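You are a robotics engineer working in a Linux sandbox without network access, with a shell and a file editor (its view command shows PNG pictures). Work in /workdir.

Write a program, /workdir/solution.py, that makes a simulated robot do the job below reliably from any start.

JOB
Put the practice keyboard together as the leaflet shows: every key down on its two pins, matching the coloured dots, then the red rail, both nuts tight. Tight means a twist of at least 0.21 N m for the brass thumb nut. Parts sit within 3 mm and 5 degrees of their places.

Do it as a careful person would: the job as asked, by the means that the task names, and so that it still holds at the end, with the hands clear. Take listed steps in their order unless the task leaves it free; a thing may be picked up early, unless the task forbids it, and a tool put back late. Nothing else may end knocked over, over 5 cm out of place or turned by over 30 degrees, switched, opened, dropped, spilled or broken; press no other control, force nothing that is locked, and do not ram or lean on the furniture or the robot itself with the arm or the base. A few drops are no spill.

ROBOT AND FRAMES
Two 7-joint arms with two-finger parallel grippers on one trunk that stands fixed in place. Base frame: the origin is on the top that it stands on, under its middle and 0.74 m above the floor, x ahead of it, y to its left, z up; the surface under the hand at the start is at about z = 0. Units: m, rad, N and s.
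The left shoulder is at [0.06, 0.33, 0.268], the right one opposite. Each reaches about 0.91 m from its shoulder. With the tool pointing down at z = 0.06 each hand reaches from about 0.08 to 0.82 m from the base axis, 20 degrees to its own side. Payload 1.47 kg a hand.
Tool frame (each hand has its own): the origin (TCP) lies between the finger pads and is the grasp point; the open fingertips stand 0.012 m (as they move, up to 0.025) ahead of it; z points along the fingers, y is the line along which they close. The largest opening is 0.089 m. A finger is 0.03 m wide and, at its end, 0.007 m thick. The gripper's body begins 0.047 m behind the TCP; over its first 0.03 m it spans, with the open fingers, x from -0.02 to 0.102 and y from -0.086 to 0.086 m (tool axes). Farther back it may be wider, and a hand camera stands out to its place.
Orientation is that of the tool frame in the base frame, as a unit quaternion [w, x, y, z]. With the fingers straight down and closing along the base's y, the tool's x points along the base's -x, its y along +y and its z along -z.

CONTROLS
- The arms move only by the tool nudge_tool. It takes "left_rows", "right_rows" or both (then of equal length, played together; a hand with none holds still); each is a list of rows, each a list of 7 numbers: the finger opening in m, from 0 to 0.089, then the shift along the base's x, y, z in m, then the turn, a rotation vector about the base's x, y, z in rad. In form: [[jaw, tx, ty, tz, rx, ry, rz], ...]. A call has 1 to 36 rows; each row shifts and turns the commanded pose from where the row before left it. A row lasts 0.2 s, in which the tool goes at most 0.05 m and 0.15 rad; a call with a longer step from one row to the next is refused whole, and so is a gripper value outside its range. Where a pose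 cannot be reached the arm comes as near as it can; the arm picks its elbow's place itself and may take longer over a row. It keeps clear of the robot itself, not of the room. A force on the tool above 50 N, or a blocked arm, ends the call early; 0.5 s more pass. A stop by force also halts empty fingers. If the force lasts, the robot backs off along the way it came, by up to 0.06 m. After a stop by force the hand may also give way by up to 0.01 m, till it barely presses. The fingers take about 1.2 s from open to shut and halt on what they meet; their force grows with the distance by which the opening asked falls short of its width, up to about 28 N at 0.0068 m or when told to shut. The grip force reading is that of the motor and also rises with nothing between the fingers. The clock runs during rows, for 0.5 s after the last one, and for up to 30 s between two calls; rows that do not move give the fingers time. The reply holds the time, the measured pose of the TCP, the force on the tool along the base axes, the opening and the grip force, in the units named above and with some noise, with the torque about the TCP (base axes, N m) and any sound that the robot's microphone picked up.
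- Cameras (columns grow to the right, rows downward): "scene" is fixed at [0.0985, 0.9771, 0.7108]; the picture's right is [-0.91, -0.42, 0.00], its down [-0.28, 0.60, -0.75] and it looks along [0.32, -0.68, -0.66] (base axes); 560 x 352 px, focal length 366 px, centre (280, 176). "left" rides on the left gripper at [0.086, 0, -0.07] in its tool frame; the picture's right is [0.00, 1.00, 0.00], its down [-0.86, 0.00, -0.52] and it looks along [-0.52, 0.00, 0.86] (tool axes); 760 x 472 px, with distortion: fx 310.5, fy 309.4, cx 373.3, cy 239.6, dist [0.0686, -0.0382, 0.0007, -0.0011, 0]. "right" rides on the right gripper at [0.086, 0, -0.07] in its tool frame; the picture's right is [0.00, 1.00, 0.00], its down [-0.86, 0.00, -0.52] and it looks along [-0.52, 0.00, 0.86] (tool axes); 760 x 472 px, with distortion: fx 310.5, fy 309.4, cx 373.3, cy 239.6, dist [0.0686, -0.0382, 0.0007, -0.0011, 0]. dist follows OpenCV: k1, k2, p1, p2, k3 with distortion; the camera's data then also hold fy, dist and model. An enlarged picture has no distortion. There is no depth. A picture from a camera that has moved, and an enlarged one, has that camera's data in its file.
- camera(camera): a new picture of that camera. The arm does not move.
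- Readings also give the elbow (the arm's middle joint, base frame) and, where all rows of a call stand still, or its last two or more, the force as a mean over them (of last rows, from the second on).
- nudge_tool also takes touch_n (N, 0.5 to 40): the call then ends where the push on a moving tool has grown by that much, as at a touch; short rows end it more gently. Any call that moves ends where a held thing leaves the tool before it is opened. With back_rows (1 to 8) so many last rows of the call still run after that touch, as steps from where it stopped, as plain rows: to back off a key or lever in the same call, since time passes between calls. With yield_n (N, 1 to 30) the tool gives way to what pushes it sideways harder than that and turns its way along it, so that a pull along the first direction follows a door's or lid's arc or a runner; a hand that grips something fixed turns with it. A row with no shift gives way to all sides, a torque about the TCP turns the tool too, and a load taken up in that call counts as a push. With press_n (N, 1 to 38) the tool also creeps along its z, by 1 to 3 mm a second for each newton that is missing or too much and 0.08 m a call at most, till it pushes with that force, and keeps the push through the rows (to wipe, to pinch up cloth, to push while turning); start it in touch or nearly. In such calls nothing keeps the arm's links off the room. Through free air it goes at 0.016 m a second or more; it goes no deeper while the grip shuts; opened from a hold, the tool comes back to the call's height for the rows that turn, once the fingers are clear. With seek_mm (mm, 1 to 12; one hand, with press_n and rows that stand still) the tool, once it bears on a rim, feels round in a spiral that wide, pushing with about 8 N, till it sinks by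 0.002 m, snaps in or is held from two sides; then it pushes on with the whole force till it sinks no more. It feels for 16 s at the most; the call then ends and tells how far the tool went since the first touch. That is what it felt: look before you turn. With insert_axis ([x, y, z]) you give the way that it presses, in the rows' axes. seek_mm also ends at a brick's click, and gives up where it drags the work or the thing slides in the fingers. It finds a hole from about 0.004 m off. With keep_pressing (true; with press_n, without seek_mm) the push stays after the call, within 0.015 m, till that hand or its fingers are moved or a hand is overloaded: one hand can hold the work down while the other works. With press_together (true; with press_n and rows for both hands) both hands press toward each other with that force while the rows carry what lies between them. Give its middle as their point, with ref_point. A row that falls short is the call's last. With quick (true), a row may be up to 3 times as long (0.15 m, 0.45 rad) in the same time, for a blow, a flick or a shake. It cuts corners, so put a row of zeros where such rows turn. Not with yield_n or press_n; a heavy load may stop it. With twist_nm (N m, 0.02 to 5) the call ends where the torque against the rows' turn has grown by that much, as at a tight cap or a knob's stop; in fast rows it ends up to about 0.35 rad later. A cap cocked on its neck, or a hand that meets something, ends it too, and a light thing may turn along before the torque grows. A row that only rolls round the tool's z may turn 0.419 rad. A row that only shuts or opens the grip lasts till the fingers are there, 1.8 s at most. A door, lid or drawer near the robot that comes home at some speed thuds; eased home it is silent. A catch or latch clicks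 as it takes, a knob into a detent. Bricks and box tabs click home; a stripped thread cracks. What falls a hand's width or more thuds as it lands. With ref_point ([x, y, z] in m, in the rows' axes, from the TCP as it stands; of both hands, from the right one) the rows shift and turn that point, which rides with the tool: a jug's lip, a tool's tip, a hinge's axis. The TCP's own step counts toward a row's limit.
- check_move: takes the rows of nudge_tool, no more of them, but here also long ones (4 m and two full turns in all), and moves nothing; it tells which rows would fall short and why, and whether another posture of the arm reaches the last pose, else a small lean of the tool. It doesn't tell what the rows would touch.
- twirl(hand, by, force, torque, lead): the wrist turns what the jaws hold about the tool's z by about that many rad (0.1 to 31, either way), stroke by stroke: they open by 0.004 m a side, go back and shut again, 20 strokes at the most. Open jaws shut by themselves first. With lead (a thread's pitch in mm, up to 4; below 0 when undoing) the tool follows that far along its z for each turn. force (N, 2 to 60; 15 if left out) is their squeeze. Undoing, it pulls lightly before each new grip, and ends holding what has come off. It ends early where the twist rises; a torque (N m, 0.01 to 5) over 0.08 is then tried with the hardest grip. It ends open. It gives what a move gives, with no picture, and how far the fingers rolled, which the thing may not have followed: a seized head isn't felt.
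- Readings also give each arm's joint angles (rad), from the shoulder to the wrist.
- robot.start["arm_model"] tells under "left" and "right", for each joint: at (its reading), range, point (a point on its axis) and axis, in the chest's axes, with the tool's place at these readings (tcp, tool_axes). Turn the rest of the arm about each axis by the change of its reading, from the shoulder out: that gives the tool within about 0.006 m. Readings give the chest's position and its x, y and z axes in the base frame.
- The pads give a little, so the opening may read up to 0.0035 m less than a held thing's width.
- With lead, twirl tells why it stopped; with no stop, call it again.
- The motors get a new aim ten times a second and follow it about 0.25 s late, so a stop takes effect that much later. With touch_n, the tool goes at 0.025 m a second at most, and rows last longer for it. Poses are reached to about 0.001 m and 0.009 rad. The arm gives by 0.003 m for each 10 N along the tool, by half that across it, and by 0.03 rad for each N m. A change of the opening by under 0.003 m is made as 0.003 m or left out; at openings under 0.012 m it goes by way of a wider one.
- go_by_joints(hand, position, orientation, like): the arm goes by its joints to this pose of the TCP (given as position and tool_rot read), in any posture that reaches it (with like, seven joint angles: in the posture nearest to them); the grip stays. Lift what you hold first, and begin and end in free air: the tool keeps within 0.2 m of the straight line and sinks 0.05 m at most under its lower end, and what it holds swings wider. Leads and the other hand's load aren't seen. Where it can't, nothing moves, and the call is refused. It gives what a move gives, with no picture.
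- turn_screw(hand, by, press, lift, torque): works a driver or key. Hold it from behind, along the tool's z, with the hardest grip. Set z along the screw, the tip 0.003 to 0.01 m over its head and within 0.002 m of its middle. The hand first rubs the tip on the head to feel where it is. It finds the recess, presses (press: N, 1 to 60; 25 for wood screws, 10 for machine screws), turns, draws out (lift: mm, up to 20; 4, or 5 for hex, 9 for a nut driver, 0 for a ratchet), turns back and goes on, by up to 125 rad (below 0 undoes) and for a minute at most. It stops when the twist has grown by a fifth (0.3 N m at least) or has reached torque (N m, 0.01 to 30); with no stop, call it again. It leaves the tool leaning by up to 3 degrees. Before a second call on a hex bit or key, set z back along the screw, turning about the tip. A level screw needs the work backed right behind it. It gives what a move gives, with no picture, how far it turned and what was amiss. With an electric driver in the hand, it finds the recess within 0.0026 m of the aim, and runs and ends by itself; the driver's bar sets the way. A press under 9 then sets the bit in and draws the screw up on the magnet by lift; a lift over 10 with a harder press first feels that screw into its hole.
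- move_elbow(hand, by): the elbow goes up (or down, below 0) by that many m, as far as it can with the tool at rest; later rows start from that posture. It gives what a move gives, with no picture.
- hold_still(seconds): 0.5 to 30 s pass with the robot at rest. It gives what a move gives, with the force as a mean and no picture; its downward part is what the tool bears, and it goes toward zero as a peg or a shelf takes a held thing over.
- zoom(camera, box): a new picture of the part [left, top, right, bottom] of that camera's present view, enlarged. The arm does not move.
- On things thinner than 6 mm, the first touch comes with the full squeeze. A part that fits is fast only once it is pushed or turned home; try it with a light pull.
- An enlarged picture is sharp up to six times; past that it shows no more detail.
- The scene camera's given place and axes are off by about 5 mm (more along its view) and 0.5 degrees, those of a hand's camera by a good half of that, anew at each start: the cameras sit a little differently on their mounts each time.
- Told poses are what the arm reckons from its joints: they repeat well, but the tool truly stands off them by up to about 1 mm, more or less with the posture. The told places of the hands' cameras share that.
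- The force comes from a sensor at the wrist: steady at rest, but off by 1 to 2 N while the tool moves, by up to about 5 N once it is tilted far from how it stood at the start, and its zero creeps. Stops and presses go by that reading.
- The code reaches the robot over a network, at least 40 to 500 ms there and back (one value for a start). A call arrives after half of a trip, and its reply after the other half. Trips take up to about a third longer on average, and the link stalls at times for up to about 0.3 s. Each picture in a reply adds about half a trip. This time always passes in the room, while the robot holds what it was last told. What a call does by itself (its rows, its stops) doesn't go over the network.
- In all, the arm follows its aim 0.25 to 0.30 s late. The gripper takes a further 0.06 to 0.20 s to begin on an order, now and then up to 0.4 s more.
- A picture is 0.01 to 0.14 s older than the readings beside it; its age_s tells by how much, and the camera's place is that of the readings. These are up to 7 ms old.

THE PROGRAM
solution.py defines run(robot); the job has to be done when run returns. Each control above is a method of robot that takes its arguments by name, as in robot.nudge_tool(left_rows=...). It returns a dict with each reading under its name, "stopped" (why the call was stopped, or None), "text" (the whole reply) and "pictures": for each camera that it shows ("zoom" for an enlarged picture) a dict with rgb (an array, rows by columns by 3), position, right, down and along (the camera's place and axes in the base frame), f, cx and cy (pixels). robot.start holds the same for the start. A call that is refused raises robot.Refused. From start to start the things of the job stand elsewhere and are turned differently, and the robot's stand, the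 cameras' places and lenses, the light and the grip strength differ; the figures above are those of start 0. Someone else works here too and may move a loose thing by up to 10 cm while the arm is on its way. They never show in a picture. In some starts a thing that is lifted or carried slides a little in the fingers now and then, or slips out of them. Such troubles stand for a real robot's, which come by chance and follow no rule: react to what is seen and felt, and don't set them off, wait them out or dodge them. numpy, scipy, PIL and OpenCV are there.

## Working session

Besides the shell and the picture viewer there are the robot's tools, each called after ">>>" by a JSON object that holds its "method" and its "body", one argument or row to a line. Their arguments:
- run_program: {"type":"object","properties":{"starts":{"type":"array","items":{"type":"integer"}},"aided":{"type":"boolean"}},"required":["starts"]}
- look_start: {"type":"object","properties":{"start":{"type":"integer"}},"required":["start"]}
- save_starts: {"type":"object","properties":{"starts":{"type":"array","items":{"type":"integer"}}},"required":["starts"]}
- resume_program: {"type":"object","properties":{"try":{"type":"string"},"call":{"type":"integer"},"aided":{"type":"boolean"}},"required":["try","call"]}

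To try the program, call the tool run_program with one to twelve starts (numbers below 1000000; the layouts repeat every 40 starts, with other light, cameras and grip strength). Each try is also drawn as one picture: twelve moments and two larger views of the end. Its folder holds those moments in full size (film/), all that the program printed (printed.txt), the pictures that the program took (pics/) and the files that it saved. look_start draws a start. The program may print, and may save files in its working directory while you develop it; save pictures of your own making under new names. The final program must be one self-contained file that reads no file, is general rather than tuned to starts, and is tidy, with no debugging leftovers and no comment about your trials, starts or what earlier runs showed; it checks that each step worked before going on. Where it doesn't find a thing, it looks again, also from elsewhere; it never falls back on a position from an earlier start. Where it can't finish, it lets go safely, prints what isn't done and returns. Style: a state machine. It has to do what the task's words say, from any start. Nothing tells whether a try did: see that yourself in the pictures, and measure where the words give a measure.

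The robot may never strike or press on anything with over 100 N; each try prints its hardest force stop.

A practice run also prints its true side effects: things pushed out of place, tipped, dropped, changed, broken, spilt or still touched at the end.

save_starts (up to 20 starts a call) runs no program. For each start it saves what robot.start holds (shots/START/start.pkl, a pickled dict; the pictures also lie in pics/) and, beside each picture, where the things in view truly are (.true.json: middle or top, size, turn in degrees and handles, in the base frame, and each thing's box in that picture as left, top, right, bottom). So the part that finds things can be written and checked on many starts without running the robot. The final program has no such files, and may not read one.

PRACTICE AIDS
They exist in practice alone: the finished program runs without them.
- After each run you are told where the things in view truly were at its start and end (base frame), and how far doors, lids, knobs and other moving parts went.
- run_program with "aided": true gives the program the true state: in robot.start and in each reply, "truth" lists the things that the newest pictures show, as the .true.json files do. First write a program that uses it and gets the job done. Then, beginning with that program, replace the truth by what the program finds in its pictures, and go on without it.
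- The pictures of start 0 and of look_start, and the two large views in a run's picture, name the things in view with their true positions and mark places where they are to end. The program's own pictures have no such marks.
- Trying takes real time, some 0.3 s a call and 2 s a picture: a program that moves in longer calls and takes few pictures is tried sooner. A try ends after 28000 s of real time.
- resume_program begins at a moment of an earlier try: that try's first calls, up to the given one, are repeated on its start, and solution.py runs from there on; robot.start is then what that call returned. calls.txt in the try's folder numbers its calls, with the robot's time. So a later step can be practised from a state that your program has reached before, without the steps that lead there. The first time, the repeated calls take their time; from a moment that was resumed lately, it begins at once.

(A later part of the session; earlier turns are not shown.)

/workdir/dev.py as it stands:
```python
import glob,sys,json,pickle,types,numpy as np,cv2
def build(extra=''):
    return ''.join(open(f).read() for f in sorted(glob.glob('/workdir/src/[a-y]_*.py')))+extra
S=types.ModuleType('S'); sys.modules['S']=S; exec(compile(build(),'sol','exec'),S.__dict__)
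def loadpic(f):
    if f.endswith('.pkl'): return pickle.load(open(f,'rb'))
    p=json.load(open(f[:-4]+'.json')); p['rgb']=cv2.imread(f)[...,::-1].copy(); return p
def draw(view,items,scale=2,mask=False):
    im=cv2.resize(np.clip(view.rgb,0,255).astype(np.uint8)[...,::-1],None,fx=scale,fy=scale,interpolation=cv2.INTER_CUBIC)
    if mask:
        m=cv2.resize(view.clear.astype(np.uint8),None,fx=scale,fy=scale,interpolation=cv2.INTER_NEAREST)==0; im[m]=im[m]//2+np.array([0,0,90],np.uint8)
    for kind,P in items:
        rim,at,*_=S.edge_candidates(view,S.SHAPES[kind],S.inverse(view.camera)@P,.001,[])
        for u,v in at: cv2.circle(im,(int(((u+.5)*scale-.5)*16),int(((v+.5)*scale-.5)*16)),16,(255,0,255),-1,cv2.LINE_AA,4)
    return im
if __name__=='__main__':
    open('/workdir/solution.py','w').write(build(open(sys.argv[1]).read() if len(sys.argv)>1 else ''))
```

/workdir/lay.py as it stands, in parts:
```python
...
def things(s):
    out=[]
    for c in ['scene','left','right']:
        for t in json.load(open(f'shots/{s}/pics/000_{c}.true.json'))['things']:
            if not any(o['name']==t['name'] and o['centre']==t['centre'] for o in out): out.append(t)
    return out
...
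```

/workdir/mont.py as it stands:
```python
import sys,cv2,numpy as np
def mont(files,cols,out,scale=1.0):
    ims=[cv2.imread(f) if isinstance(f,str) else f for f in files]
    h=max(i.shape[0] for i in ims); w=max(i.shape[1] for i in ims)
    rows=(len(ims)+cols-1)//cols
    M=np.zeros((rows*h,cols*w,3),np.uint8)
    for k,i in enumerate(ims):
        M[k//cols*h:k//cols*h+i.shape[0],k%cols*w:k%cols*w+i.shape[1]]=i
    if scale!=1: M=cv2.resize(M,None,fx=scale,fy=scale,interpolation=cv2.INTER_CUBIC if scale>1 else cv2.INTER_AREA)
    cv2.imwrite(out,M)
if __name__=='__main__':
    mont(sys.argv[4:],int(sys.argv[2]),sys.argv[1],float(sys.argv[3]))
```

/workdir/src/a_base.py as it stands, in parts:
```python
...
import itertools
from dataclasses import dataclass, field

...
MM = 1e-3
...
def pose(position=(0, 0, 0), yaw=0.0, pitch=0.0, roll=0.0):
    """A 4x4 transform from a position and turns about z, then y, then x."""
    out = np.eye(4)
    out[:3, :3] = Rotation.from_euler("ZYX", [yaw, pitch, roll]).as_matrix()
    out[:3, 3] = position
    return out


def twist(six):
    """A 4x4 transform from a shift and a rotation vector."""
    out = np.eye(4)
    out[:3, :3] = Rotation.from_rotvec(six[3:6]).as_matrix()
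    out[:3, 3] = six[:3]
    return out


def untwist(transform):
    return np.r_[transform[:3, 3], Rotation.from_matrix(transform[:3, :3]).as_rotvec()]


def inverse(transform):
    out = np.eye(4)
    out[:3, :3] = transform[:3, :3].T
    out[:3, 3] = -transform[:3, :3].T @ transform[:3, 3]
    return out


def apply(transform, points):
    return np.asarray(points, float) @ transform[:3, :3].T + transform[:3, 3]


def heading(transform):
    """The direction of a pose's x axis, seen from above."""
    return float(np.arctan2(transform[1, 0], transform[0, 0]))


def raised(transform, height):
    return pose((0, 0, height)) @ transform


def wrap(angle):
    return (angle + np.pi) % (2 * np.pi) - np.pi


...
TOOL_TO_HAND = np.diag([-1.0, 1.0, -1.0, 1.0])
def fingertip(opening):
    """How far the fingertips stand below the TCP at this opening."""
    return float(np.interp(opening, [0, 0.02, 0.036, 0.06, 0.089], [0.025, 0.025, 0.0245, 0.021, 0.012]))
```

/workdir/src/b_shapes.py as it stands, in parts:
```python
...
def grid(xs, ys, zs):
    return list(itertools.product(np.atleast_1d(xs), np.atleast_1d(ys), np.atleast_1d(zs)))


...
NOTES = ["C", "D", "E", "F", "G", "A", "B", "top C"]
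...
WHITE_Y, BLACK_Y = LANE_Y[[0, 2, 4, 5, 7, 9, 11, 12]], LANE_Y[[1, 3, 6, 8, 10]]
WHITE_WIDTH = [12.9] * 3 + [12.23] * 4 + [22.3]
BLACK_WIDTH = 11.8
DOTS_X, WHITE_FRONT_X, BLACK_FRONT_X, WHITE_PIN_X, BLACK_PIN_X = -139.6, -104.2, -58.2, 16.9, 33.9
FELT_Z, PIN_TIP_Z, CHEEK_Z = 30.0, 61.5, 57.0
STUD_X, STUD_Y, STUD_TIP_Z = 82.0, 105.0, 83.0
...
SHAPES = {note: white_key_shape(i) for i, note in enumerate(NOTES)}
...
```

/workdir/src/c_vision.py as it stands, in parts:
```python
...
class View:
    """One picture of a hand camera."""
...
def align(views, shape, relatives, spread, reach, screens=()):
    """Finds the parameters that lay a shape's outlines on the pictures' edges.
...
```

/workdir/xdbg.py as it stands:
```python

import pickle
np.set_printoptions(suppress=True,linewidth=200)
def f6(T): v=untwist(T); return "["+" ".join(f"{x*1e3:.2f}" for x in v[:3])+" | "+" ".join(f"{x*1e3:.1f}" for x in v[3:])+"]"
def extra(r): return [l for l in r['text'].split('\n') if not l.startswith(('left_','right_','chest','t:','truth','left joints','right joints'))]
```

```bash
cd /workdir
cat > src/d_arm.py <<'EOF'


# ---------------------------------------------------------------- moving

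OPEN = 0.089
ROW_SHIFT, ROW_TURN, MOST_ROWS = 0.048, 0.145, 36
LEAST_WRIST = -0.6      # the wrist's turn from the arm's bearing lies within one circle from here
CAMERA_PLACE = np.array([-0.086, 0, 0.07])
HAND_OUTLINE = np.array(grid((-0.105, 0.04), (-0.05, 0.05), 0.05) + grid(0, (-0.086, 0.086), 0.05) + [(0, 0, -0.025)])
POST_RADIUS = 0.095     # kept round the arms' bases and the trunk
FAR_LIMIT = 0.52        # beyond this x, the hand goes no farther out than a move's ends lie


def camera_over(place, yaw, tilt):
    """The hand pose that puts the camera at a place; a tilt of 0.54 looks straight down."""
    return pose(place, yaw, tilt) @ pose(-CAMERA_PLACE)


def step_between(a, b):
    return np.r_[b[:3, 3] - a[:3, 3], Rotation.from_matrix(b[:3, :3] @ a[:3, :3].T).as_rotvec()]


def stepped(start, step):
    out = twist(step)
    out[:3, :3], out[:3, 3] = out[:3, :3] @ start[:3, :3], start[:3, 3] + step[:3]
    return out


class Arm:
    """One arm with its gripper and camera. `aim` is the hand pose last commanded."""

    def __init__(self, robot, name):
        self.robot, self.name, self.reply = robot, name, robot.start
        self.side = 1 if name == "left" else -1
        shoulders = {hand: np.add(model["point"][0], robot.start["chest position"])[:2]
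                     for hand, model in robot.start["arm_model"].items() if hand in ("left", "right")}
        self.shoulder = shoulders[name]
        self.posts = np.array([*shoulders.values(), robot.start["chest position"][:2]])
        self.aim, self.jaw = self.hand, OPEN
        self.mount_error, self.calibrated = np.zeros(6), False

    def reading(self, name):
        return np.array(self.reply[f"{self.name}_{name}"], float)

    @property
    def hand(self):
        tool = np.eye(4)
        tool[:3, :3] = Rotation.from_quat(np.roll(self.reading("tool_rot"), -1)).as_matrix()
        tool[:3, 3] = self.reading("position")
        return tool @ TOOL_TO_HAND

    @property
    def opening(self):
        return float(self.reading("gripper_width"))

    def look(self):
        picture = self.robot.camera(camera=self.name)["pictures"][self.name]
        return View(picture, self.hand, self.opening, self.mount_error)

    def rows(self, poses):
        return [[self.jaw, *map(float, step_between(a, b))] for a, b in zip([self.aim, *poses], poses)]

    def follow(self, poses, **options):
        """Goes through hand poses, a row each; tells whether the hand got to the last."""
        rows = self.rows([*poses, poses[-1]])
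        for first in range(0, len(rows), MOST_ROWS):
            self.reply = self.robot.nudge_tool(**{f"{self.name}_rows": rows[first:first + MOST_ROWS]}, **options)
            if self.reply["stopped"]:
                break
        miss = step_between(poses[-1], self.hand)
        arrived = not self.reply["stopped"] and np.linalg.norm(miss[:3]) < 0.003 and np.linalg.norm(miss[3:]) < 0.03
        self.aim = stepped(poses[-1], 0.25 * miss) if arrived else self.hand
        return arrived

    def grip(self, opening):
        self.jaw = float(opening)
        return self.follow([self.aim])

    def move(self, target, pace=ROW_SHIFT, **options):
        """Goes straight to a pose, by `pace` a row."""
        step = step_between(self.aim, target)
        count = int(max(np.linalg.norm(step[:3]) / pace, np.linalg.norm(step[3:]) / ROW_TURN)) + 1
        return self.follow([stepped(self.aim, step * k / count) for k in range(1, count + 1)], **options)

    def rise_to(self, height):
        return self.aim[2, 3] > height - 0.003 or self.move(raised(self.aim, height - self.aim[2, 3]))

    def polar(self, hand):
        """A hand pose as reach and bearing from the shoulder, wrist turn, height, pitch and roll."""
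        away = hand[:2, 3] - self.shoulder
        bearing = np.arctan2(away[1], away[0])
        yaw, pitch, roll = Rotation.from_matrix(hand[:3, :3]).as_euler("ZYX")
        wrist = (self.side * (yaw - bearing) - LEAST_WRIST) % (2 * np.pi) + LEAST_WRIST
        return np.array([np.linalg.norm(away), bearing, wrist, hand[2, 3], pitch, roll])

    def from_polar(self, polar):
        reach, bearing, wrist, height, pitch, roll = polar
        place = self.shoulder + reach * np.array([np.cos(bearing), np.sin(bearing)])
        return pose((*place, height), bearing + self.side * wrist, pitch, roll)

    def sweep(self, corners):
        """Hand poses, a row apart, through corners given in polar form."""
        poses = []
        for a, b in zip(corners, corners[1:]):
            reach, bearing, wrist, height, pitch, roll = b - a
            way = np.linalg.norm([reach, bearing * max(a[0], b[0]), height])
            turn = np.linalg.norm([bearing + self.side * wrist, abs(pitch) + abs(roll)])
            count = int(max(way / ROW_SHIFT, turn / ROW_TURN, abs(wrist) / (1.5 * ROW_TURN))) + 1
            poses += [self.from_polar(a + (b - a) * k / count) for k in range(1, count + 1)]
        return poses

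    def route(self, target, load=()):
        """A way to a pose that keeps the hand and its load off the robot and the far side of the table."""
        start, end = self.polar(self.aim), self.polar(target)
        by_joint = self.reading("joint angles")[6] + np.pi - 0.2
        start[2] = by_joint + wrap(start[2] - by_joint)
        routes = [self.sweep([start, end])]
        for x, y in itertools.product((0.26, 0.32, 0.38), np.linspace(self.aim[1, 3], target[1, 3], 4)):
            turning = []
            for hand, corner in ((self.aim, start), (target, end)):
                there = self.polar(pose((x, y, max(start[3], end[3])), heading(hand)))
                there[2] = np.clip(corner[2] + wrap(there[2] - corner[2]), LEAST_WRIST, LEAST_WRIST + 2 * np.pi)
                turning.append(there)
            if 0.22 < turning[0][0] < 0.66:
                routes.append(self.sweep([start, *turning, end]))
        body = np.vstack([HAND_OUTLINE, np.reshape(load, (-1, 3))])
        far = max(FAR_LIMIT, apply(self.aim, body)[:, 0].max(), apply(target, body)[:, 0].max())

        def cost(poses):
            points = np.array([apply(hand, body) for hand in poses])
            into_post = POST_RADIUS - np.linalg.norm(points[..., None, :2] - self.posts, axis=-1).min(-1)
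            intrusion = np.maximum(np.maximum(into_post, points[..., 0] - far), 0) * (points[..., 2] < 0.33)
            return len(poses) + 1e5 * (intrusion.max(1) ** 2).sum()

        return min(routes, key=cost)

    def travel(self, target, load=()):
        return self.follow(self.route(target, load))

    def can_reach(self, target):
        """Whether the arm gets to a pose from above it."""
        way = self.route(raised(target, 0.13))
        way = way[(len(way) - 1) % 3::3] + [raised(target, 0.06), target]
        reply = self.robot.check_move(**{f"{self.name}_rows": self.rows(way[-MOST_ROWS:])})
        return "every row is in reach" in reply
EOF
cat > src/e_job.py <<'EOF'


# ---------------------------------------------------------------- the job

@dataclass
class Step:
    """One line of the leaflet: a kind of part and its pose in the frame when it is in place."""
    name: str
    kind: str
    seat: np.ndarray
    fitted: bool = False


def leaflet():
    def at(x, y, z, yaw=0.0):
        return pose(np.array([x, y, z]) * MM, yaw)

    steps = [Step(f"white key {note}", note, at(WHITE_PIN_X, y, FELT_Z)) for note, y in zip(NOTES, WHITE_Y)]
    steps += [Step(f"black key {k + 1}", "black", at(BLACK_PIN_X, y, FELT_Z)) for k, y in enumerate(BLACK_Y)]
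    steps.append(Step("red rail", "rail", at(STUD_X, 0, CHEEK_Z, np.pi / 2)))
    steps += [Step(f"thumb nut {k + 1}", "nut", at(STUD_X, y, CHEEK_Z + 14)) for k, y in enumerate((STUD_Y, -STUD_Y))]
    return steps


@dataclass
class Hold:
    """How a kind of part is gripped: where along it, and its height and width there, in m."""
    along: float
    height: float
    width: float
    depth: float = 0.008    # how far the fingertips reach down its sides

    def grasp(self, along=None, yaw=0.0, pitch=0.0):
        """The hand's pose in the part's own frame."""
        tips = pose((self.along if along is None else along, 0, self.height - self.depth), yaw, pitch)
        return tips @ pose((0, 0, fingertip(self.width)))


KEY_GRIP_X = 55.0       # in the frame, between the balance pins and the studs
HOLDS = {note: Hold((KEY_GRIP_X - WHITE_PIN_X) * MM, 0.020, width * MM) for note, width in zip(NOTES, WHITE_WIDTH)}
HOLDS.update(black=Hold((KEY_GRIP_X - BLACK_PIN_X) * MM, 0.020, BLACK_WIDTH * MM),
             rail=Hold(-0.015, 0.014, 0.022, 0.010), nut=Hold(0.0, 0.016, 0.0275, 0.012))

LOOKOUTS = [(0.17, 0.08, -0.3), (0.42, 0.13, 0.0), (0.40, 0.53, 0.3), (0.14, 0.66, 1.3)]    # left arm: x, y, yaw
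HIGH, CARRY_HEIGHT = 0.37, 0.17
NEAREST, FARTHEST = 0.195, 0.69
IN_HAND = (0.003, 0.001, 0.0015, 0.004, 0.04, 0.008)    # spreads for the fits
STANDING = (0.003, 0.003, 0.0005, 0.002, 0.002, 0.01)
SEATED = (0.003, 0.003, 0.003, 0.02, 0.03, 0.02)
TOUCH = 4.0
TIGHT = 0.3


def flat(where):
    return pose((*where[:2, 3], 0), heading(where))


def outline(kind):
    """Points along a part's solid, in its own frame."""
    return np.vstack([grid(np.linspace(low[0], high[0], 7), (low[1], high[1]), low[2])
                      for low, high in SHAPES[kind].boxes])


def believable(seen):
    return seen.share > 0.68 and seen.colour > (0.4 if seen.kind == "nut" else 0.55) and seen.count >= 25


def key_release(step, held):
    """A key's pose in the frame as it is let go.

    The fingers have to stay above the neighbours, so the key is tilted nose down
    till its front pin has entered as well; it slides the rest down its pins.
    """
    black = step.kind == "black"
    beside = CHEEK_Z if step.kind in (NOTES[0], NOTES[-1]) else FELT_Z + 20
    front = ((BLACK_FRONT_X - BLACK_PIN_X) if black else (WHITE_FRONT_X - WHITE_PIN_X)) * MM
    tip = apply(inverse(held), [-0.015, 0, -fingertip(0)])
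    nose = (FELT_Z + 3.5) * MM
    tilt = np.clip(((beside + 1) * MM - tip[2] - nose) / (tip[0] - front), 0, 0.1)
    return pose(step.seat[:3, 3] + (0.01 * tilt, 0, nose - FELT_Z * MM - front * tilt), 0, -tilt)


class State(Enum):
    SURVEY = auto()
    CHOOSE = auto()
    LOCATE = auto()
    GRASP = auto()
    CARRY = auto()
    LOWER = auto()
    TIGHTEN = auto()
    RELEASE = auto()
    INSPECT = auto()
    FINISH = auto()


class Assembly:
    """The state machine. Each state is the method of its name and returns the next state."""

    def __init__(self, robot):
        self.robot = robot
        self.arms = [Arm(robot, "left"), Arm(robot, "right")]
        self.steps = leaflet()
        self.frame = None       # the frame's pose
        self.loose = []         # sightings of the parts on the table
        self.arm = self.step = self.part = None
        self.grasp_pose = self.seat = self.held = self.target = None
        self.visits = Counter()

    def run(self):
        state = State.SURVEY
        while state is not State.FINISH:
            self.visits[state] += 1
            state = getattr(self, state.name.lower())() if self.visits[state] <= 6 else State.FINISH
        self.finish()

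    # ------------------------------------------------------------ helpers

    def use(self, arm):
        """Makes room for one arm by parking the other at its own side."""
        self.arm = arm
        for other in self.arms:
            parked = pose((0.25, 0.62 * other.side, HIGH), other.side)
            if other is not arm and np.linalg.norm(other.aim[:3, 3] - parked[:3, 3]) > 0.02:
                other.rise_to(HIGH)
                other.travel(parked)

    def screens(self):
        """What stands in the frame and may hide other things."""
        return [(SHAPES[step.kind], self.frame @ step.seat) for step in self.steps if step.fitted]

    def take_stock(self, view, kinds, centre=None, radius=0.5):
        """Notes the parts of these kinds that a picture shows on the table, and returns them."""
        found = [seen for kind in kinds for seen in detect(view, kind, centre, radius) if believable(seen)]
        for seen in found:
            def same(other):
                near = np.linalg.norm(other.pose[:2, 3] - seen.pose[:2, 3]) < 0.018
                return other.kind == seen.kind and (near or seen.kind not in ("black", "nut"))
            if all(other.merit < seen.merit for other in self.loose if same(other)):
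                self.loose = [other for other in self.loose if not same(other)] + [seen]
        return found

    def calibrate(self):
        """Finds how the camera sits on the hand, from the frame seen under several turns."""
        views = []
        for yaw, tilt in ((-0.7, 0.45), (0.7, 0.45), (0, 0.25)):
            self.arm.travel(self.frame @ camera_over((-0.08, 0, 0.27), yaw, tilt))
            views.append(self.arm.look())
            seen = refit(views[-1:], "frame", self.frame, reach=8 * MM, screens=self.screens())
            self.frame = flat(refit(views[-1:], "frame", seen.pose, reach=3 * MM, screens=self.screens()).pose)

        def relatives(values):
            return [inverse(view.told @ twist(values[:6])) @ self.frame @ twist(values[6:]) for view in views]

        spread = [0.003] * 3 + [0.006] * 3 + [0.005, 0.005, 0.0005, 0.001, 0.001, 0.02]
        values, share, _ = align(views, SHAPES["frame"], relatives, spread, 6 * MM, self.screens())
        if share > 0.6:
            self.arm.mount_error, self.arm.calibrated = values[:6], True
            self.frame = self.frame @ twist(values[6:])
        return self.arm.calibrated

    def holds_part(self):
        return abs(self.arm.opening - HOLDS[self.step.kind].width) < 0.004

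    def see_held(self, view):
        """Measures the part in the fingers; tells whether it was seen there."""
        seen = refit([view], self.step.kind, view.hand @ self.held, IN_HAND)
        if seen.share > 0.6:
            self.held = inverse(view.hand) @ seen.pose
        return seen.share > 0.6

    def see_frame(self, view, screens=()):
        seen = refit([view], "frame", self.frame, STANDING, 3 * MM, [*self.screens(), *screens])
        if seen.share > 0.6:
            self.frame = seen.pose
        return seen.share > 0.6

    def plans(self, part):
        """Ways to take a part straight to its seat: (effort, arm, grasp, seat)."""
        hold, half_turn = HOLDS[part.kind], pose(yaw=np.pi)
        for arm in self.arms:
            if part.kind == "nut":
                ways = [(pose(yaw=yaw) @ hold.grasp(), self.step.seat @ pose(yaw=(arm.side > 0) * np.pi / 2 - yaw))
                        for yaw in np.arange(12) * np.pi / 6]
            elif part.kind == "rail":
                ways = [(turn @ hold.grasp(), self.step.seat @ seat_turn)
                        for turn in (np.eye(4), half_turn) for seat_turn in (np.eye(4), half_turn)]
            else:
                ways = [(hold.grasp(), self.step.seat)]
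            for grasp, seat in ways:
                pick, place = arm.polar(part.pose @ grasp), arm.polar(self.frame @ seat @ grasp)
                if NEAREST < pick[0] < FARTHEST and place[0] < FARTHEST:
                    strain = max(pick[0], place[0]) + 2 * max(0.26 - pick[0], 0)
                    yield strain + 0.02 * abs(pick[2] - place[2]) + 0.02 * abs(place[2] - np.pi), arm, grasp, seat

    # ------------------------------------------------------------ states

    def survey(self):
        """Looks over the whole table for the frame and the loose parts."""
        kinds = {"frame"} | {step.kind for step in self.steps if not step.fitted}
        self.loose = []
        for arm in self.arms:
            arm.jaw = OPEN
            arm.rise_to(HIGH)
        for arm in self.arms:
            self.use(arm)
            for x, y, yaw in LOOKOUTS:
                arm.travel(camera_over((x, y * arm.side, 0.46), yaw * arm.side, 0.3))
                self.take_stock(arm.look(), kinds)
        for seen in self.loose:
            if seen.kind == "frame":
                self.frame = flat(seen.pose)
        return State.SURVEY if self.frame is None else State.CHOOSE

    def choose(self):
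        """Takes the leaflet's next step, and settles the part and the arm for it."""
        step = next((step for step in self.steps if not step.fitted), None)
        if step is None:
            return State.FINISH
        if step is not self.step:
            self.step, self.visits = step, Counter()
        options = [(*plan, part) for part in self.loose if part.kind == step.kind for plan in self.plans(part)]
        if not options:
            return State.SURVEY
        _, arm, self.grasp_pose, self.seat, self.part = min(options, key=lambda option: option[0])
        self.use(arm)
        arm.jaw = OPEN
        arm.rise_to(CARRY_HEIGHT)
        return State.LOCATE if arm.calibrated or self.calibrate() else State.SURVEY

    def locate(self):
        """Looks at the chosen part from close by, and from higher up if it is not there."""
        arm, expected = self.arm, self.part
        self.loose = [seen for seen in self.loose if seen is not expected]
        hand = expected.pose @ self.grasp_pose
        for height in (0.26, 0.45):
            lookout = arm.polar(flat(hand) @ camera_over((-0.1, 0, height), 0, 0.3))
            lookout[0] = max(lookout[0], 0.25)
            arm.travel(arm.from_polar(lookout))
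            found = self.take_stock(arm.look(), [expected.kind], expected.pose[:2, 3], 0.28)
            if found:
                break
        for seen in found:
            if np.linalg.norm(seen.pose[:2, 3] - expected.pose[:2, 3]) < 0.02:
                if seen.kind == "nut" or seen.pose[:2, 0] @ expected.pose[:2, 0] > 0.99:
                    self.part = seen
                    return State.GRASP
        return State.CHOOSE

    def grasp(self):
        """Checks the part's place once more from just above it, grips it and lifts it."""
        arm, kind = self.arm, self.step.kind
        arm.jaw = HOLDS[kind].width + (0.012 if kind == "nut" else 0.007)
        if not arm.move(raised(flat(self.part.pose) @ self.grasp_pose, 0.04)):
            return State.CHOOSE
        seen = refit([arm.look()], kind, flat(self.part.pose), reach=3 * MM)
        if seen.share < 0.6:
            return State.CHOOSE
        hand = flat(seen.pose) @ self.grasp_pose
        if not (arm.move(raised(hand, 0.027)) and arm.move(hand, 0.005, touch_n=TOUCH)):
            return State.CHOOSE
        arm.grip(0)
        if not self.holds_part():
            arm.grip(arm.opening + 0.007)
            return State.CHOOSE
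        self.loose = [other for other in self.loose if np.linalg.norm(other.pose[:2, 3] - seen.pose[:2, 3]) > 0.015]
        self.held = inverse(self.grasp_pose)
        return State.CARRY

    def carry(self):
        """Brings the part over the frame and measures both in one picture."""
        arm, kind = self.arm, self.step.kind
        hand = self.seat @ self.grasp_pose
        lookout = self.frame @ pose((0.015, hand[1, 3], CARRY_HEIGHT), heading(hand), 0.4)
        if arm.rise_to(CARRY_HEIGHT):
            arm.travel(lookout, apply(self.held, outline(kind)))
        if not self.holds_part():
            return State.SURVEY
        view = arm.look()
        if not (self.see_held(view) and self.see_frame(view, [(SHAPES[kind], view.hand @ self.held)])):
            return State.CARRY
        return State.LOWER

    def lower(self):
        """Lowers the part on its pins or studs."""
        arm, kind = self.arm, self.step.kind
        if kind == "nut":
            release = raised(self.seat, (STUD_TIP_Z - CHEEK_Z - 14 - 6) * MM)
            hover = 0.012
        else:
            release = self.seat if kind == "rail" else key_release(self.step, self.held)
            hover = ((STUD_TIP_Z if kind == "rail" else PIN_TIP_Z) + 5) * MM - release[2, 3]
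        target = self.frame @ release @ inverse(self.held)
        arm.move(raised(target, hover))
        before = self.held
        if not self.see_held(arm.look()):
            return State.CARRY
        arm.move(target, 0.004, touch_n=TOUCH)
        self.see_held(arm.look())
        short = arm.hand[2, 3] - target[2, 3]
        if kind == "nut":
            return State.TIGHTEN
        if short > 0.002 or np.linalg.norm(untwist(inverse(before) @ self.held)[3:]) > 0.025:
            arm.move(raised(arm.aim, hover), 0.01)
            return State.CARRY
        return State.RELEASE

    def tighten(self):
        return State.FINISH

    def release(self):
        self.arm.grip(HOLDS[self.step.kind].width + 0.006)
        self.arm.move(raised(self.arm.aim, 0.04), 0.015)
        return State.INSPECT

    def inspect(self):
        """Looks whether the part lies in its seat."""
        arm, step = self.arm, self.step
        arm.jaw = OPEN
        arm.rise_to(0.14)
        arm.travel(self.frame @ camera_over((-0.06, step.seat[1, 3], 0.26), 0, 0.3))
        view = arm.look()
        if not self.see_frame(view, [(SHAPES[step.kind], self.frame @ step.seat)]):
            return State.INSPECT
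        seen = refit([view], step.kind, self.frame @ step.seat, SEATED, screens=self.screens())
        points = outline(step.kind)
        off = np.abs(apply(inverse(self.frame @ step.seat) @ seen.pose, points) - points).max(0)
        step.fitted = seen.share > 0.6 and off.max() < 0.003
        return State.CHOOSE if step.fitted else State.FINISH

    def finish(self):
        for step in self.steps:
            if not step.fitted:
                print(f"Not done: {step.name}")


def run(robot):
    Assembly(robot).run()
EOF
sed -i 's/^from dataclasses import dataclass, field/from collections import Counter\nfrom dataclasses import dataclass\nfrom enum import Enum, auto/' src/a_base.py
cat xdbg.py > x_log.py; cat >> x_log.py <<'EOF'
LOG=open('log.txt','w')
def log(*a): print(*a,file=LOG,flush=True)
class Counting:
    def __init__(s,r): s.r=r; s.n=0; s.start=r.start; s.Refused=r.Refused; s.t=0
    def __getattr__(s,name):
        f=getattr(s.r,name)
        def g(**k):
            s.n+=1; out=f(**k); s.t=out.get('t',s.t)
            if name not in('camera','zoom','check_move') and (extra(out) or out['stopped']): log('      !',s.n,name,out['stopped'],extra(out))
            return out
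        return g
def _wrap():
    global refit,detect
    r0,d0=refit,detect; quiet=[0]
    def refit(views,kind,guess,*a,**k):
        s=r0(views,kind,guess,*a,**k)
        if not quiet[0]: log(f'    #{CUR[0].n} fit {kind} {f6(inverse(guess)@s.pose)} sh {s.share:.2f} n {s.count} col {s.colour:.2f}')
        return s
    def detect(view,kind,centre=None,radius=.5,*a,**k):
        quiet[0]=1; out=d0(view,kind,centre,radius,*a,**k); quiet[0]=0
        if centre is not None: log(f'    #{CUR[0].n} detect {kind}',' ; '.join(f'{f6(s.pose)} {s.share:.2f} {s.count} {s.colour:.2f}' for s in out[:6] if s.share>.4))
        return out
    for st in State:
        def mk(f,name):
            def g(self):
                log(f'{name} call {self.robot.n} t {self.robot.t}',self.step.name if self.step else '',self.arm.name if self.arm else '')
                out=f(self)
                if name=='survey': log('    '+' ; '.join(f'{s.kind} {s.pose[0,3]:.3f} {s.pose[1,3]:.3f} {np.degrees(heading(s.pose)):.0f} {s.share:.2f} {s.colour:.2f}' for s in self.loose))
                if name=='choose' and self.arm: log('    mount',np.round(self.arm.mount_error*1e3,1))
                if name in('lower','grasp'): log('    F',self.arm.reading('force'),self.arm.reading('ft_torque'),'w',self.arm.opening,'held',f6(self.grasp_pose@self.held) if self.held is not None else '')
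                SEQ.append(name[:2].upper())
                return out
            return g
        setattr(Assembly,st.name.lower(),mk(getattr(Assembly,st.name.lower()),st.name.lower()))
CUR=[];SEQ=[]
_wrap()
def run(robot):
    r=Counting(robot); CUR.append(r); A=Assembly(r); A.run(); print('fitted',sum(s.fitted for s in A.steps),dict(Counter(SEQ)))
EOF
python3 dev.py x_log.py; python3 -c "import solution"; head -8 runs/012_start0/calls.txt | cut -c1-150; rm -f log.txt
```

```text
1 1.4 s nudge_tool
2 2.7 s nudge_tool
3 6.2 s nudge_tool
4 8.9 s nudge_tool
5 9.0 s camera
6 12.6 s nudge_tool
7 12.7 s camera
8 15.1 s nudge_tool
```

>>> {"method": "run_program", "body": {
  "starts": [0],
  "aided": true
}}

```text
start 0: the program ran to its end; ended at 361 s after 223 calls; force stops 0; side effects: none; picture: runs/014_start0/film.png
truly, at the start (base frame, m): key frame middle [0.411, 0.094, 0.042], turned -94.0 degrees; white c key middle [0.483, -0.362, 0.011], turned 99.0 degrees; white d key middle [0.375, 0.323, 0.011], turned -89.0 degrees; white e key middle [0.382, -0.067, 0.011], turned -90.0 degrees; white f key middle [0.42, -0.282, 0.011], turned -88.0 degrees; white g key middle [0.39, 0.244, 0.011], turned -90.0 degrees; white a key middle [0.386, -0.165, 0.011], turned -91.0 degrees; white b key middle [0.302, 0.547, 0.011], turned -115.0 degrees; white top c key middle [0.39, 0.425, 0.011], turned -90.0 degrees; black key middle [0.398, 0.278, 0.017], turned -91.0 degrees; black key middle [0.367, 0.373, 0.017], turned -92.0 degrees; black key middle [0.416, 0.458, 0.017], turned -90.0 degrees; black key middle [0.462, -0.109, 0.017], turned -89.0 degrees; black key middle [0.188, -0.209, 0.017], turned 94.0 degrees; key stop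 rail middle [0.177, 0.101, 0.007], turned 88.0 degrees; brass thumb nut middle [0.133, 0.146, 0.008], turned -93.0 degrees
truly, at the end (base frame, m): key frame middle [0.411, 0.094, 0.042], turned -94.0 degrees; white c key middle [0.423, 0.176, 0.042], turned -94.0 degrees; white d key middle [0.421, 0.152, 0.042], turned -94.0 degrees; white e key middle [0.419, 0.129, 0.042], turned -94.0 degrees; white f key middle [0.417, 0.105, 0.042], turned -94.0 degrees; white g key middle [0.416, 0.082, 0.042], turned -94.0 degrees; white a key middle [0.415, 0.058, 0.042], turned -94.0 degrees; white b key middle [0.414, 0.035, 0.042], turned -94.0 degrees; white top c key middle [0.412, 0.011, 0.042], turned -94.0 degrees; black key middle [0.448, 0.165, 0.048], turned -94.0 degrees; black key middle [0.367, 0.373, 0.017], turned -92.0 degrees; black key middle [0.416, 0.458, 0.017], turned -90.0 degrees; black key middle [0.462, -0.109, 0.017], turned -89.0 degrees; black key middle [0.188, -0.209, 0.017], turned 94.0 degrees; key stop rail middle [0.177, 0.101, 0.007], turned 88.0 degrees; brass thumb nut middle [0.193, -0.134, 0.008], turned -23.0 degrees
Not done: black key 1
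Not done: black key 2
Not done: black key 3
Not done: black key 4
Not done: black key 5
Not done: red rail
Not done: thumb nut 1
Not done: thumb nut 2
fitted 8 {'SU': 1, 'CH': 11, 'LO': 20, 'GR': 10, 'CA': 9, 'RE': 9, 'IN': 9, 'FI': 1}
```

```bash
cd /workdir && cut -c1-330 runs/014_start0/log.txt | (head -42; echo ...; tail -40)
```

```text
survey call 0 t 0  
    black 0.365 0.370 -2 0.99 0.98 ; black 0.412 0.454 0 0.97 0.97 ; frame 0.408 0.093 -4 0.93 0.94 ; nut 0.191 -0.134 0 0.93 0.98 ; nut 0.131 0.145 -0 0.93 0.98 ; top C 0.399 0.421 -0 1.00 0.95 ; G 0.399 0.243 0 1.00 0.96 ; B 0.311 0.535 -25 0.97 0.97 ; black 0.190 -0.213 -176 0.88 0.98 ; rail 0.181 0.097 -92 0.95 0.99 ; black 
choose call 20 t 43.7  right
    #22 fit frame [3.80 -2.29 0.25 | 0.1 1.1 -1.1] sh 0.88 n 380 col 0.94
    #22 fit frame [0.00 -0.00 0.07 | 0.1 0.3 -0.0] sh 0.88 n 380 col 0.94
    #24 fit frame [2.42 2.45 0.22 | -0.3 -0.1 0.6] sh 0.89 n 382 col 0.88
    #24 fit frame [0.01 -0.00 0.10 | -0.2 -0.4 0.0] sh 0.89 n 382 col 0.88
    #26 fit frame [-1.03 -1.45 0.62 | 0.1 2.0 -1.2] sh 0.88 n 388 col 0.94
    #26 fit frame [0.02 -0.01 0.20 | 0.1 0.3 -0.0] sh 0.88 n 388 col 0.94
    mount [ 1.2 -2.2  0.5 -1.1  3.  -4.6]
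locate call 26 t 57.3 white key C right
    #28 detect C [474.02 -369.49 -0.28 | -0.0 -0.0 -2983.4] 0.97 147 0.97
grasp call 28 t 65.2 white key C right
    #30 fit C [0.00 0.00 0.00 | 0.0 0.0 0.0] sh 0.00 n 92 col 0.00
    F [ 0.7 -0.4  0.2] [ 0.06  0.1  -0.01] w 0.0199 held 
choose call 30 t 67.2 white key C right
    mount [ 1.2 -2.2  0.5 -1.1  3.  -4.6]
locate call 31 t 69.3 white key C right
    #33 detect C 
    #35 detect C [504.80 -315.13 0.02 | 0.1 0.0 -3024.4] 0.98 147 0.97
choose call 35 t 72.7 white key C right
    mount [ 1.2 -2.2  0.5 -1.1  3.  -4.6]
locate call 35 t 72.7 white key C right
    #37 detect C [504.70 -315.47 -0.18 | 0.1 -0.0 -3025.0] 0.99 147 0.97
grasp call 37 t 74.9 white key C right
    #39 fit C [0.10 0.56 -0.18 | 0.0 0.5 -1.6] sh 0.95 n 92 col 0.67
    F [ 0.1 -0.1  0.4] [ 0.07  0.1  -0.03] w 0.0128 held [0.00 0.00 0.00 | 0.0 0.0 0.0]
carry call 42 t 81.8 white key C right
    #45 fit C [1.27 -0.28 0.14 | 0.2 7.4 4.5] sh 0.97 n 71 col 0.64
    #45 fit frame [0.45 -0.60 0.32 | -1.7 -0.6 -0.0] sh 0.80 n 328 col 0.01
lower call 45 t 91.1 white key C right
    #47 fit C [-0.08 0.17 -0.15 | -0.1 -2.9 -0.3] sh 0.99 n 68 col 0.65
    #49 fit C [0.21 0.27 -0.45 | -0.1 -1.7 -1.0] sh 0.99 n 69 col 0.65
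    F [ 0.6  0.3 -0.3] [ 0.02  0.07 -0.05] w 0.0128 held [1.39 0.16 -0.46 | 0.0 2.8 3.2]
release call 49 t 95.6 white key C right
inspect call 51 t 98.6 white key C right
    #54 fit frame [0.03 0.00 0.09 | -1.2 -0.5 0.7] sh 0.84 n 362 col 0.94
    #54 fit C [0.68 -0.20 0.16 | 0.7 2.2 -2.2] sh 0.99 n 147 col 0.97
choose call 54 t 101.1 white key C right
      ! 55 nudge_tool None ['right hand out of reach, approached as far as the arm can: row 4 (row 4: the arm is stretched; short by 0.038 m and 0.0 rad)']
    #58 fit frame [-2.71 1.67 -0.36 | 0.0 -0.4 -2.2] sh 0.89 n 365 col 0.94
    #58 fit frame [-0.02 -0.00 -0.15 | 0.0 0.3 -0.0] sh 0.90 n 365 col 0.94
...
inspect call 182 t 308.7 white key B left
    #185 fit frame [-0.00 -0.10 -0.31 | 0.6 -0.1 -0.9] sh 0.77 n 184 col 0.94
    #185 fit B [1.17 -0.22 -0.04 | -1.8 -1.8 0.0] sh 0.99 n 147 col 0.97
choose call 185 t 311.8 white key B left
    mount [-0.1  1.1  0.3 -3.2  2.   4.6]
locate call 185 t 311.8 white key top C left
    #187 detect top C [401.52 424.53 -0.39 | 0.0 -0.6 -10.8] 1.00 146 0.96
grasp call 187 t 315.2 white key top C left
    #189 fit top C [-0.44 0.47 -0.43 | 0.0 0.9 -0.3] sh 0.99 n 92 col 0.67
    F [0.  1.1 1.1] [-0.12 -0.04  0.01] w 0.0221 held [0.00 0.00 0.00 | 0.0 0.0 0.0]
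carry call 192 t 321.8 white key top C left
    #195 fit top C [0.91 0.81 -0.86 | -0.4 0.6 -4.0] sh 0.99 n 75 col 0.68
    #195 fit frame [0.17 0.72 0.08 | 0.1 0.1 2.0] sh 0.61 n 109 col 0.00
lower call 195 t 326.6 white key top C left
    #197 fit top C [-0.44 -0.78 -0.81 | 0.3 -1.7 0.7] sh 0.99 n 74 col 0.68
    #199 fit top C [0.23 0.03 -0.28 | 0.1 -0.7 0.7] sh 0.93 n 75 col 0.68
    F [ 0.   0.7 -0.6] [-0.1  -0.03 -0.02] w 0.0221 held [0.70 0.07 -1.95 | -0.0 -1.7 -2.6]
release call 199 t 330.9 white key top C left
inspect call 201 t 333.8 white key top C left
    #204 fit frame [-0.19 -0.62 -0.11 | 0.3 0.2 -2.1] sh 0.73 n 160 col 0.94
    #204 fit top C [0.45 -0.28 -0.48 | 0.7 -2.9 -1.0] sh 0.99 n 146 col 0.97
choose call 204 t 336.9 white key top C left
    mount [-0.1  1.1  0.3 -3.2  2.   4.6]
locate call 204 t 336.9 black key 1 left
    #206 detect black [400.79 277.29 -0.04 | 0.0 0.4 -20.7] 0.94 105 0.98 ; [370.02 371.97 -0.16 | 0.5 0.1 -44.7] 0.95 95 0.98 ; [418.17 456.31 -0.08 | 0.4 -0.2 0.5] 0.94 78 0.81
grasp call 206 t 339.8 black key 1 left
    #208 fit black [0.01 0.50 -0.13 | 0.1 1.2 -0.9] sh 0.98 n 90 col 0.96
    F [-0.1  0.5  0.4] [-0.08 -0.05  0.  ] w 0.0115 held [0.00 0.00 0.00 | 0.0 0.0 0.0]
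carry call 211 t 347.0 black key 1 left
    #214 fit black [-0.69 -0.40 0.46 | 1.1 5.5 -2.4] sh 0.94 n 66 col 0.81
    #214 fit frame [-0.13 -0.80 0.21 | -0.4 0.4 -1.3] sh 0.66 n 114 col 0.00
lower call 214 t 350.0 black key 1 left
    #216 fit black [-0.95 0.36 0.34 | 1.2 5.7 -0.7] sh 0.91 n 67 col 0.97
    #218 fit black [-0.11 0.31 0.76 | 0.6 3.0 0.4] sh 1.00 n 68 col 0.59
    F [-0.4  0.2  0.2] [-0.02 -0.03  0.  ] w 0.0115 held [-1.73 0.27 1.57 | 2.9 14.2 -2.7]
release call 218 t 354.6 black key 1 left
inspect call 220 t 357.5 black key 1 left
    #223 fit frame [-0.20 0.36 -0.20 | -0.2 0.2 0.2] sh 0.72 n 159 col 0.94
    #223 fit black [-1.92 0.27 5.02 | -10.1 21.4 -0.1] sh 0.94 n 105 col 0.98
finish call 223 t 360.6 black key 1 left
```

```bash
cd /workdir && cat >> dev.py <<'EOF'
EOF
python3 - <<'EOF'
s=open('/workdir/dev.py').read()
s=s.replace("def draw(",'''def view(f,opening=.0888,mount=np.zeros(6)):
    p=loadpic(f); T=np.eye(4); T[:3,:3]=S.Rotation.from_matrix(np.array([p['right'],p['down'],p['along']]).T).as_matrix(); T[:3,3]=p['position']
    COH=S.pose((-0.086,0,0.07),pitch=-0.545)@np.array([[0,1,0,0],[1,0,0,0],[0,0,-1,0],[0,0,0,1]],float)
    return S.View(p,T@S.inverse(COH),opening,np.array(mount,float))
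def f6(T): v=S.untwist(T); return "["+" ".join(f"{x*1e3:.2f}" for x in v[:3])+" | "+" ".join(f"{x*1e3:.1f}" for x in v[3:])+"]"
def pics(run): return sorted(glob.glob(f'/workdir/runs/{run}/pics/*.png'))
def draw(''',1)
open('/workdir/dev.py','w').write(s)
EOF
ls runs/014_start0/pics/*.png | tail -7; cat > t4.py <<'EOF'
from dev import *
from mont import mont
P=pics('014_start0'); M=np.array([-0.1,1.1,0.3,-3.2,2.,4.6])*1e-3
ims=[]
for f,o in zip(P[-4:],(.0115,.0115,.0115,.0888)):
    v=view(f,o,M)
    if o<.05: g=v.hand@S.inverse(S.HOLDS['black'].grasp()); s=S.refit([v],'black',g,S.IN_HAND)
    else:
        F=S.refit([v],'frame',S.pose((.411,.0935,0),-.065)).pose; g=F@S.leaflet()[8].seat; s=S.refit([v],'black',g,S.SEATED)
    print(f6(S.inverse(g)@s.pose),s.share)
    ims.append(draw(v,[('black',s.pose)],2)[:,520:1000])
mont(ims,4,'v/a.png')
EOF
python3 t4.py
```

```text
runs/014_start0/pics/240_left.png
runs/014_start0/pics/242_left.png
runs/014_start0/pics/244_left.png
runs/014_start0/pics/251_left.png
runs/014_start0/pics/253_left.png
runs/014_start0/pics/255_left.png
runs/014_start0/pics/260_left.png
[-1.60 0.12 0.65 | 1.1 5.3 -2.0] 0.9402985074626866
[-2.11 0.15 1.29 | 1.4 8.9 -2.0] 0.9253731343283582
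[-2.69 0.17 2.00 | 1.0 14.2 -1.9] 1.0
[-2.01 0.08 4.62 | -9.4 21.7 -0.7] 0.9333333333333333
```

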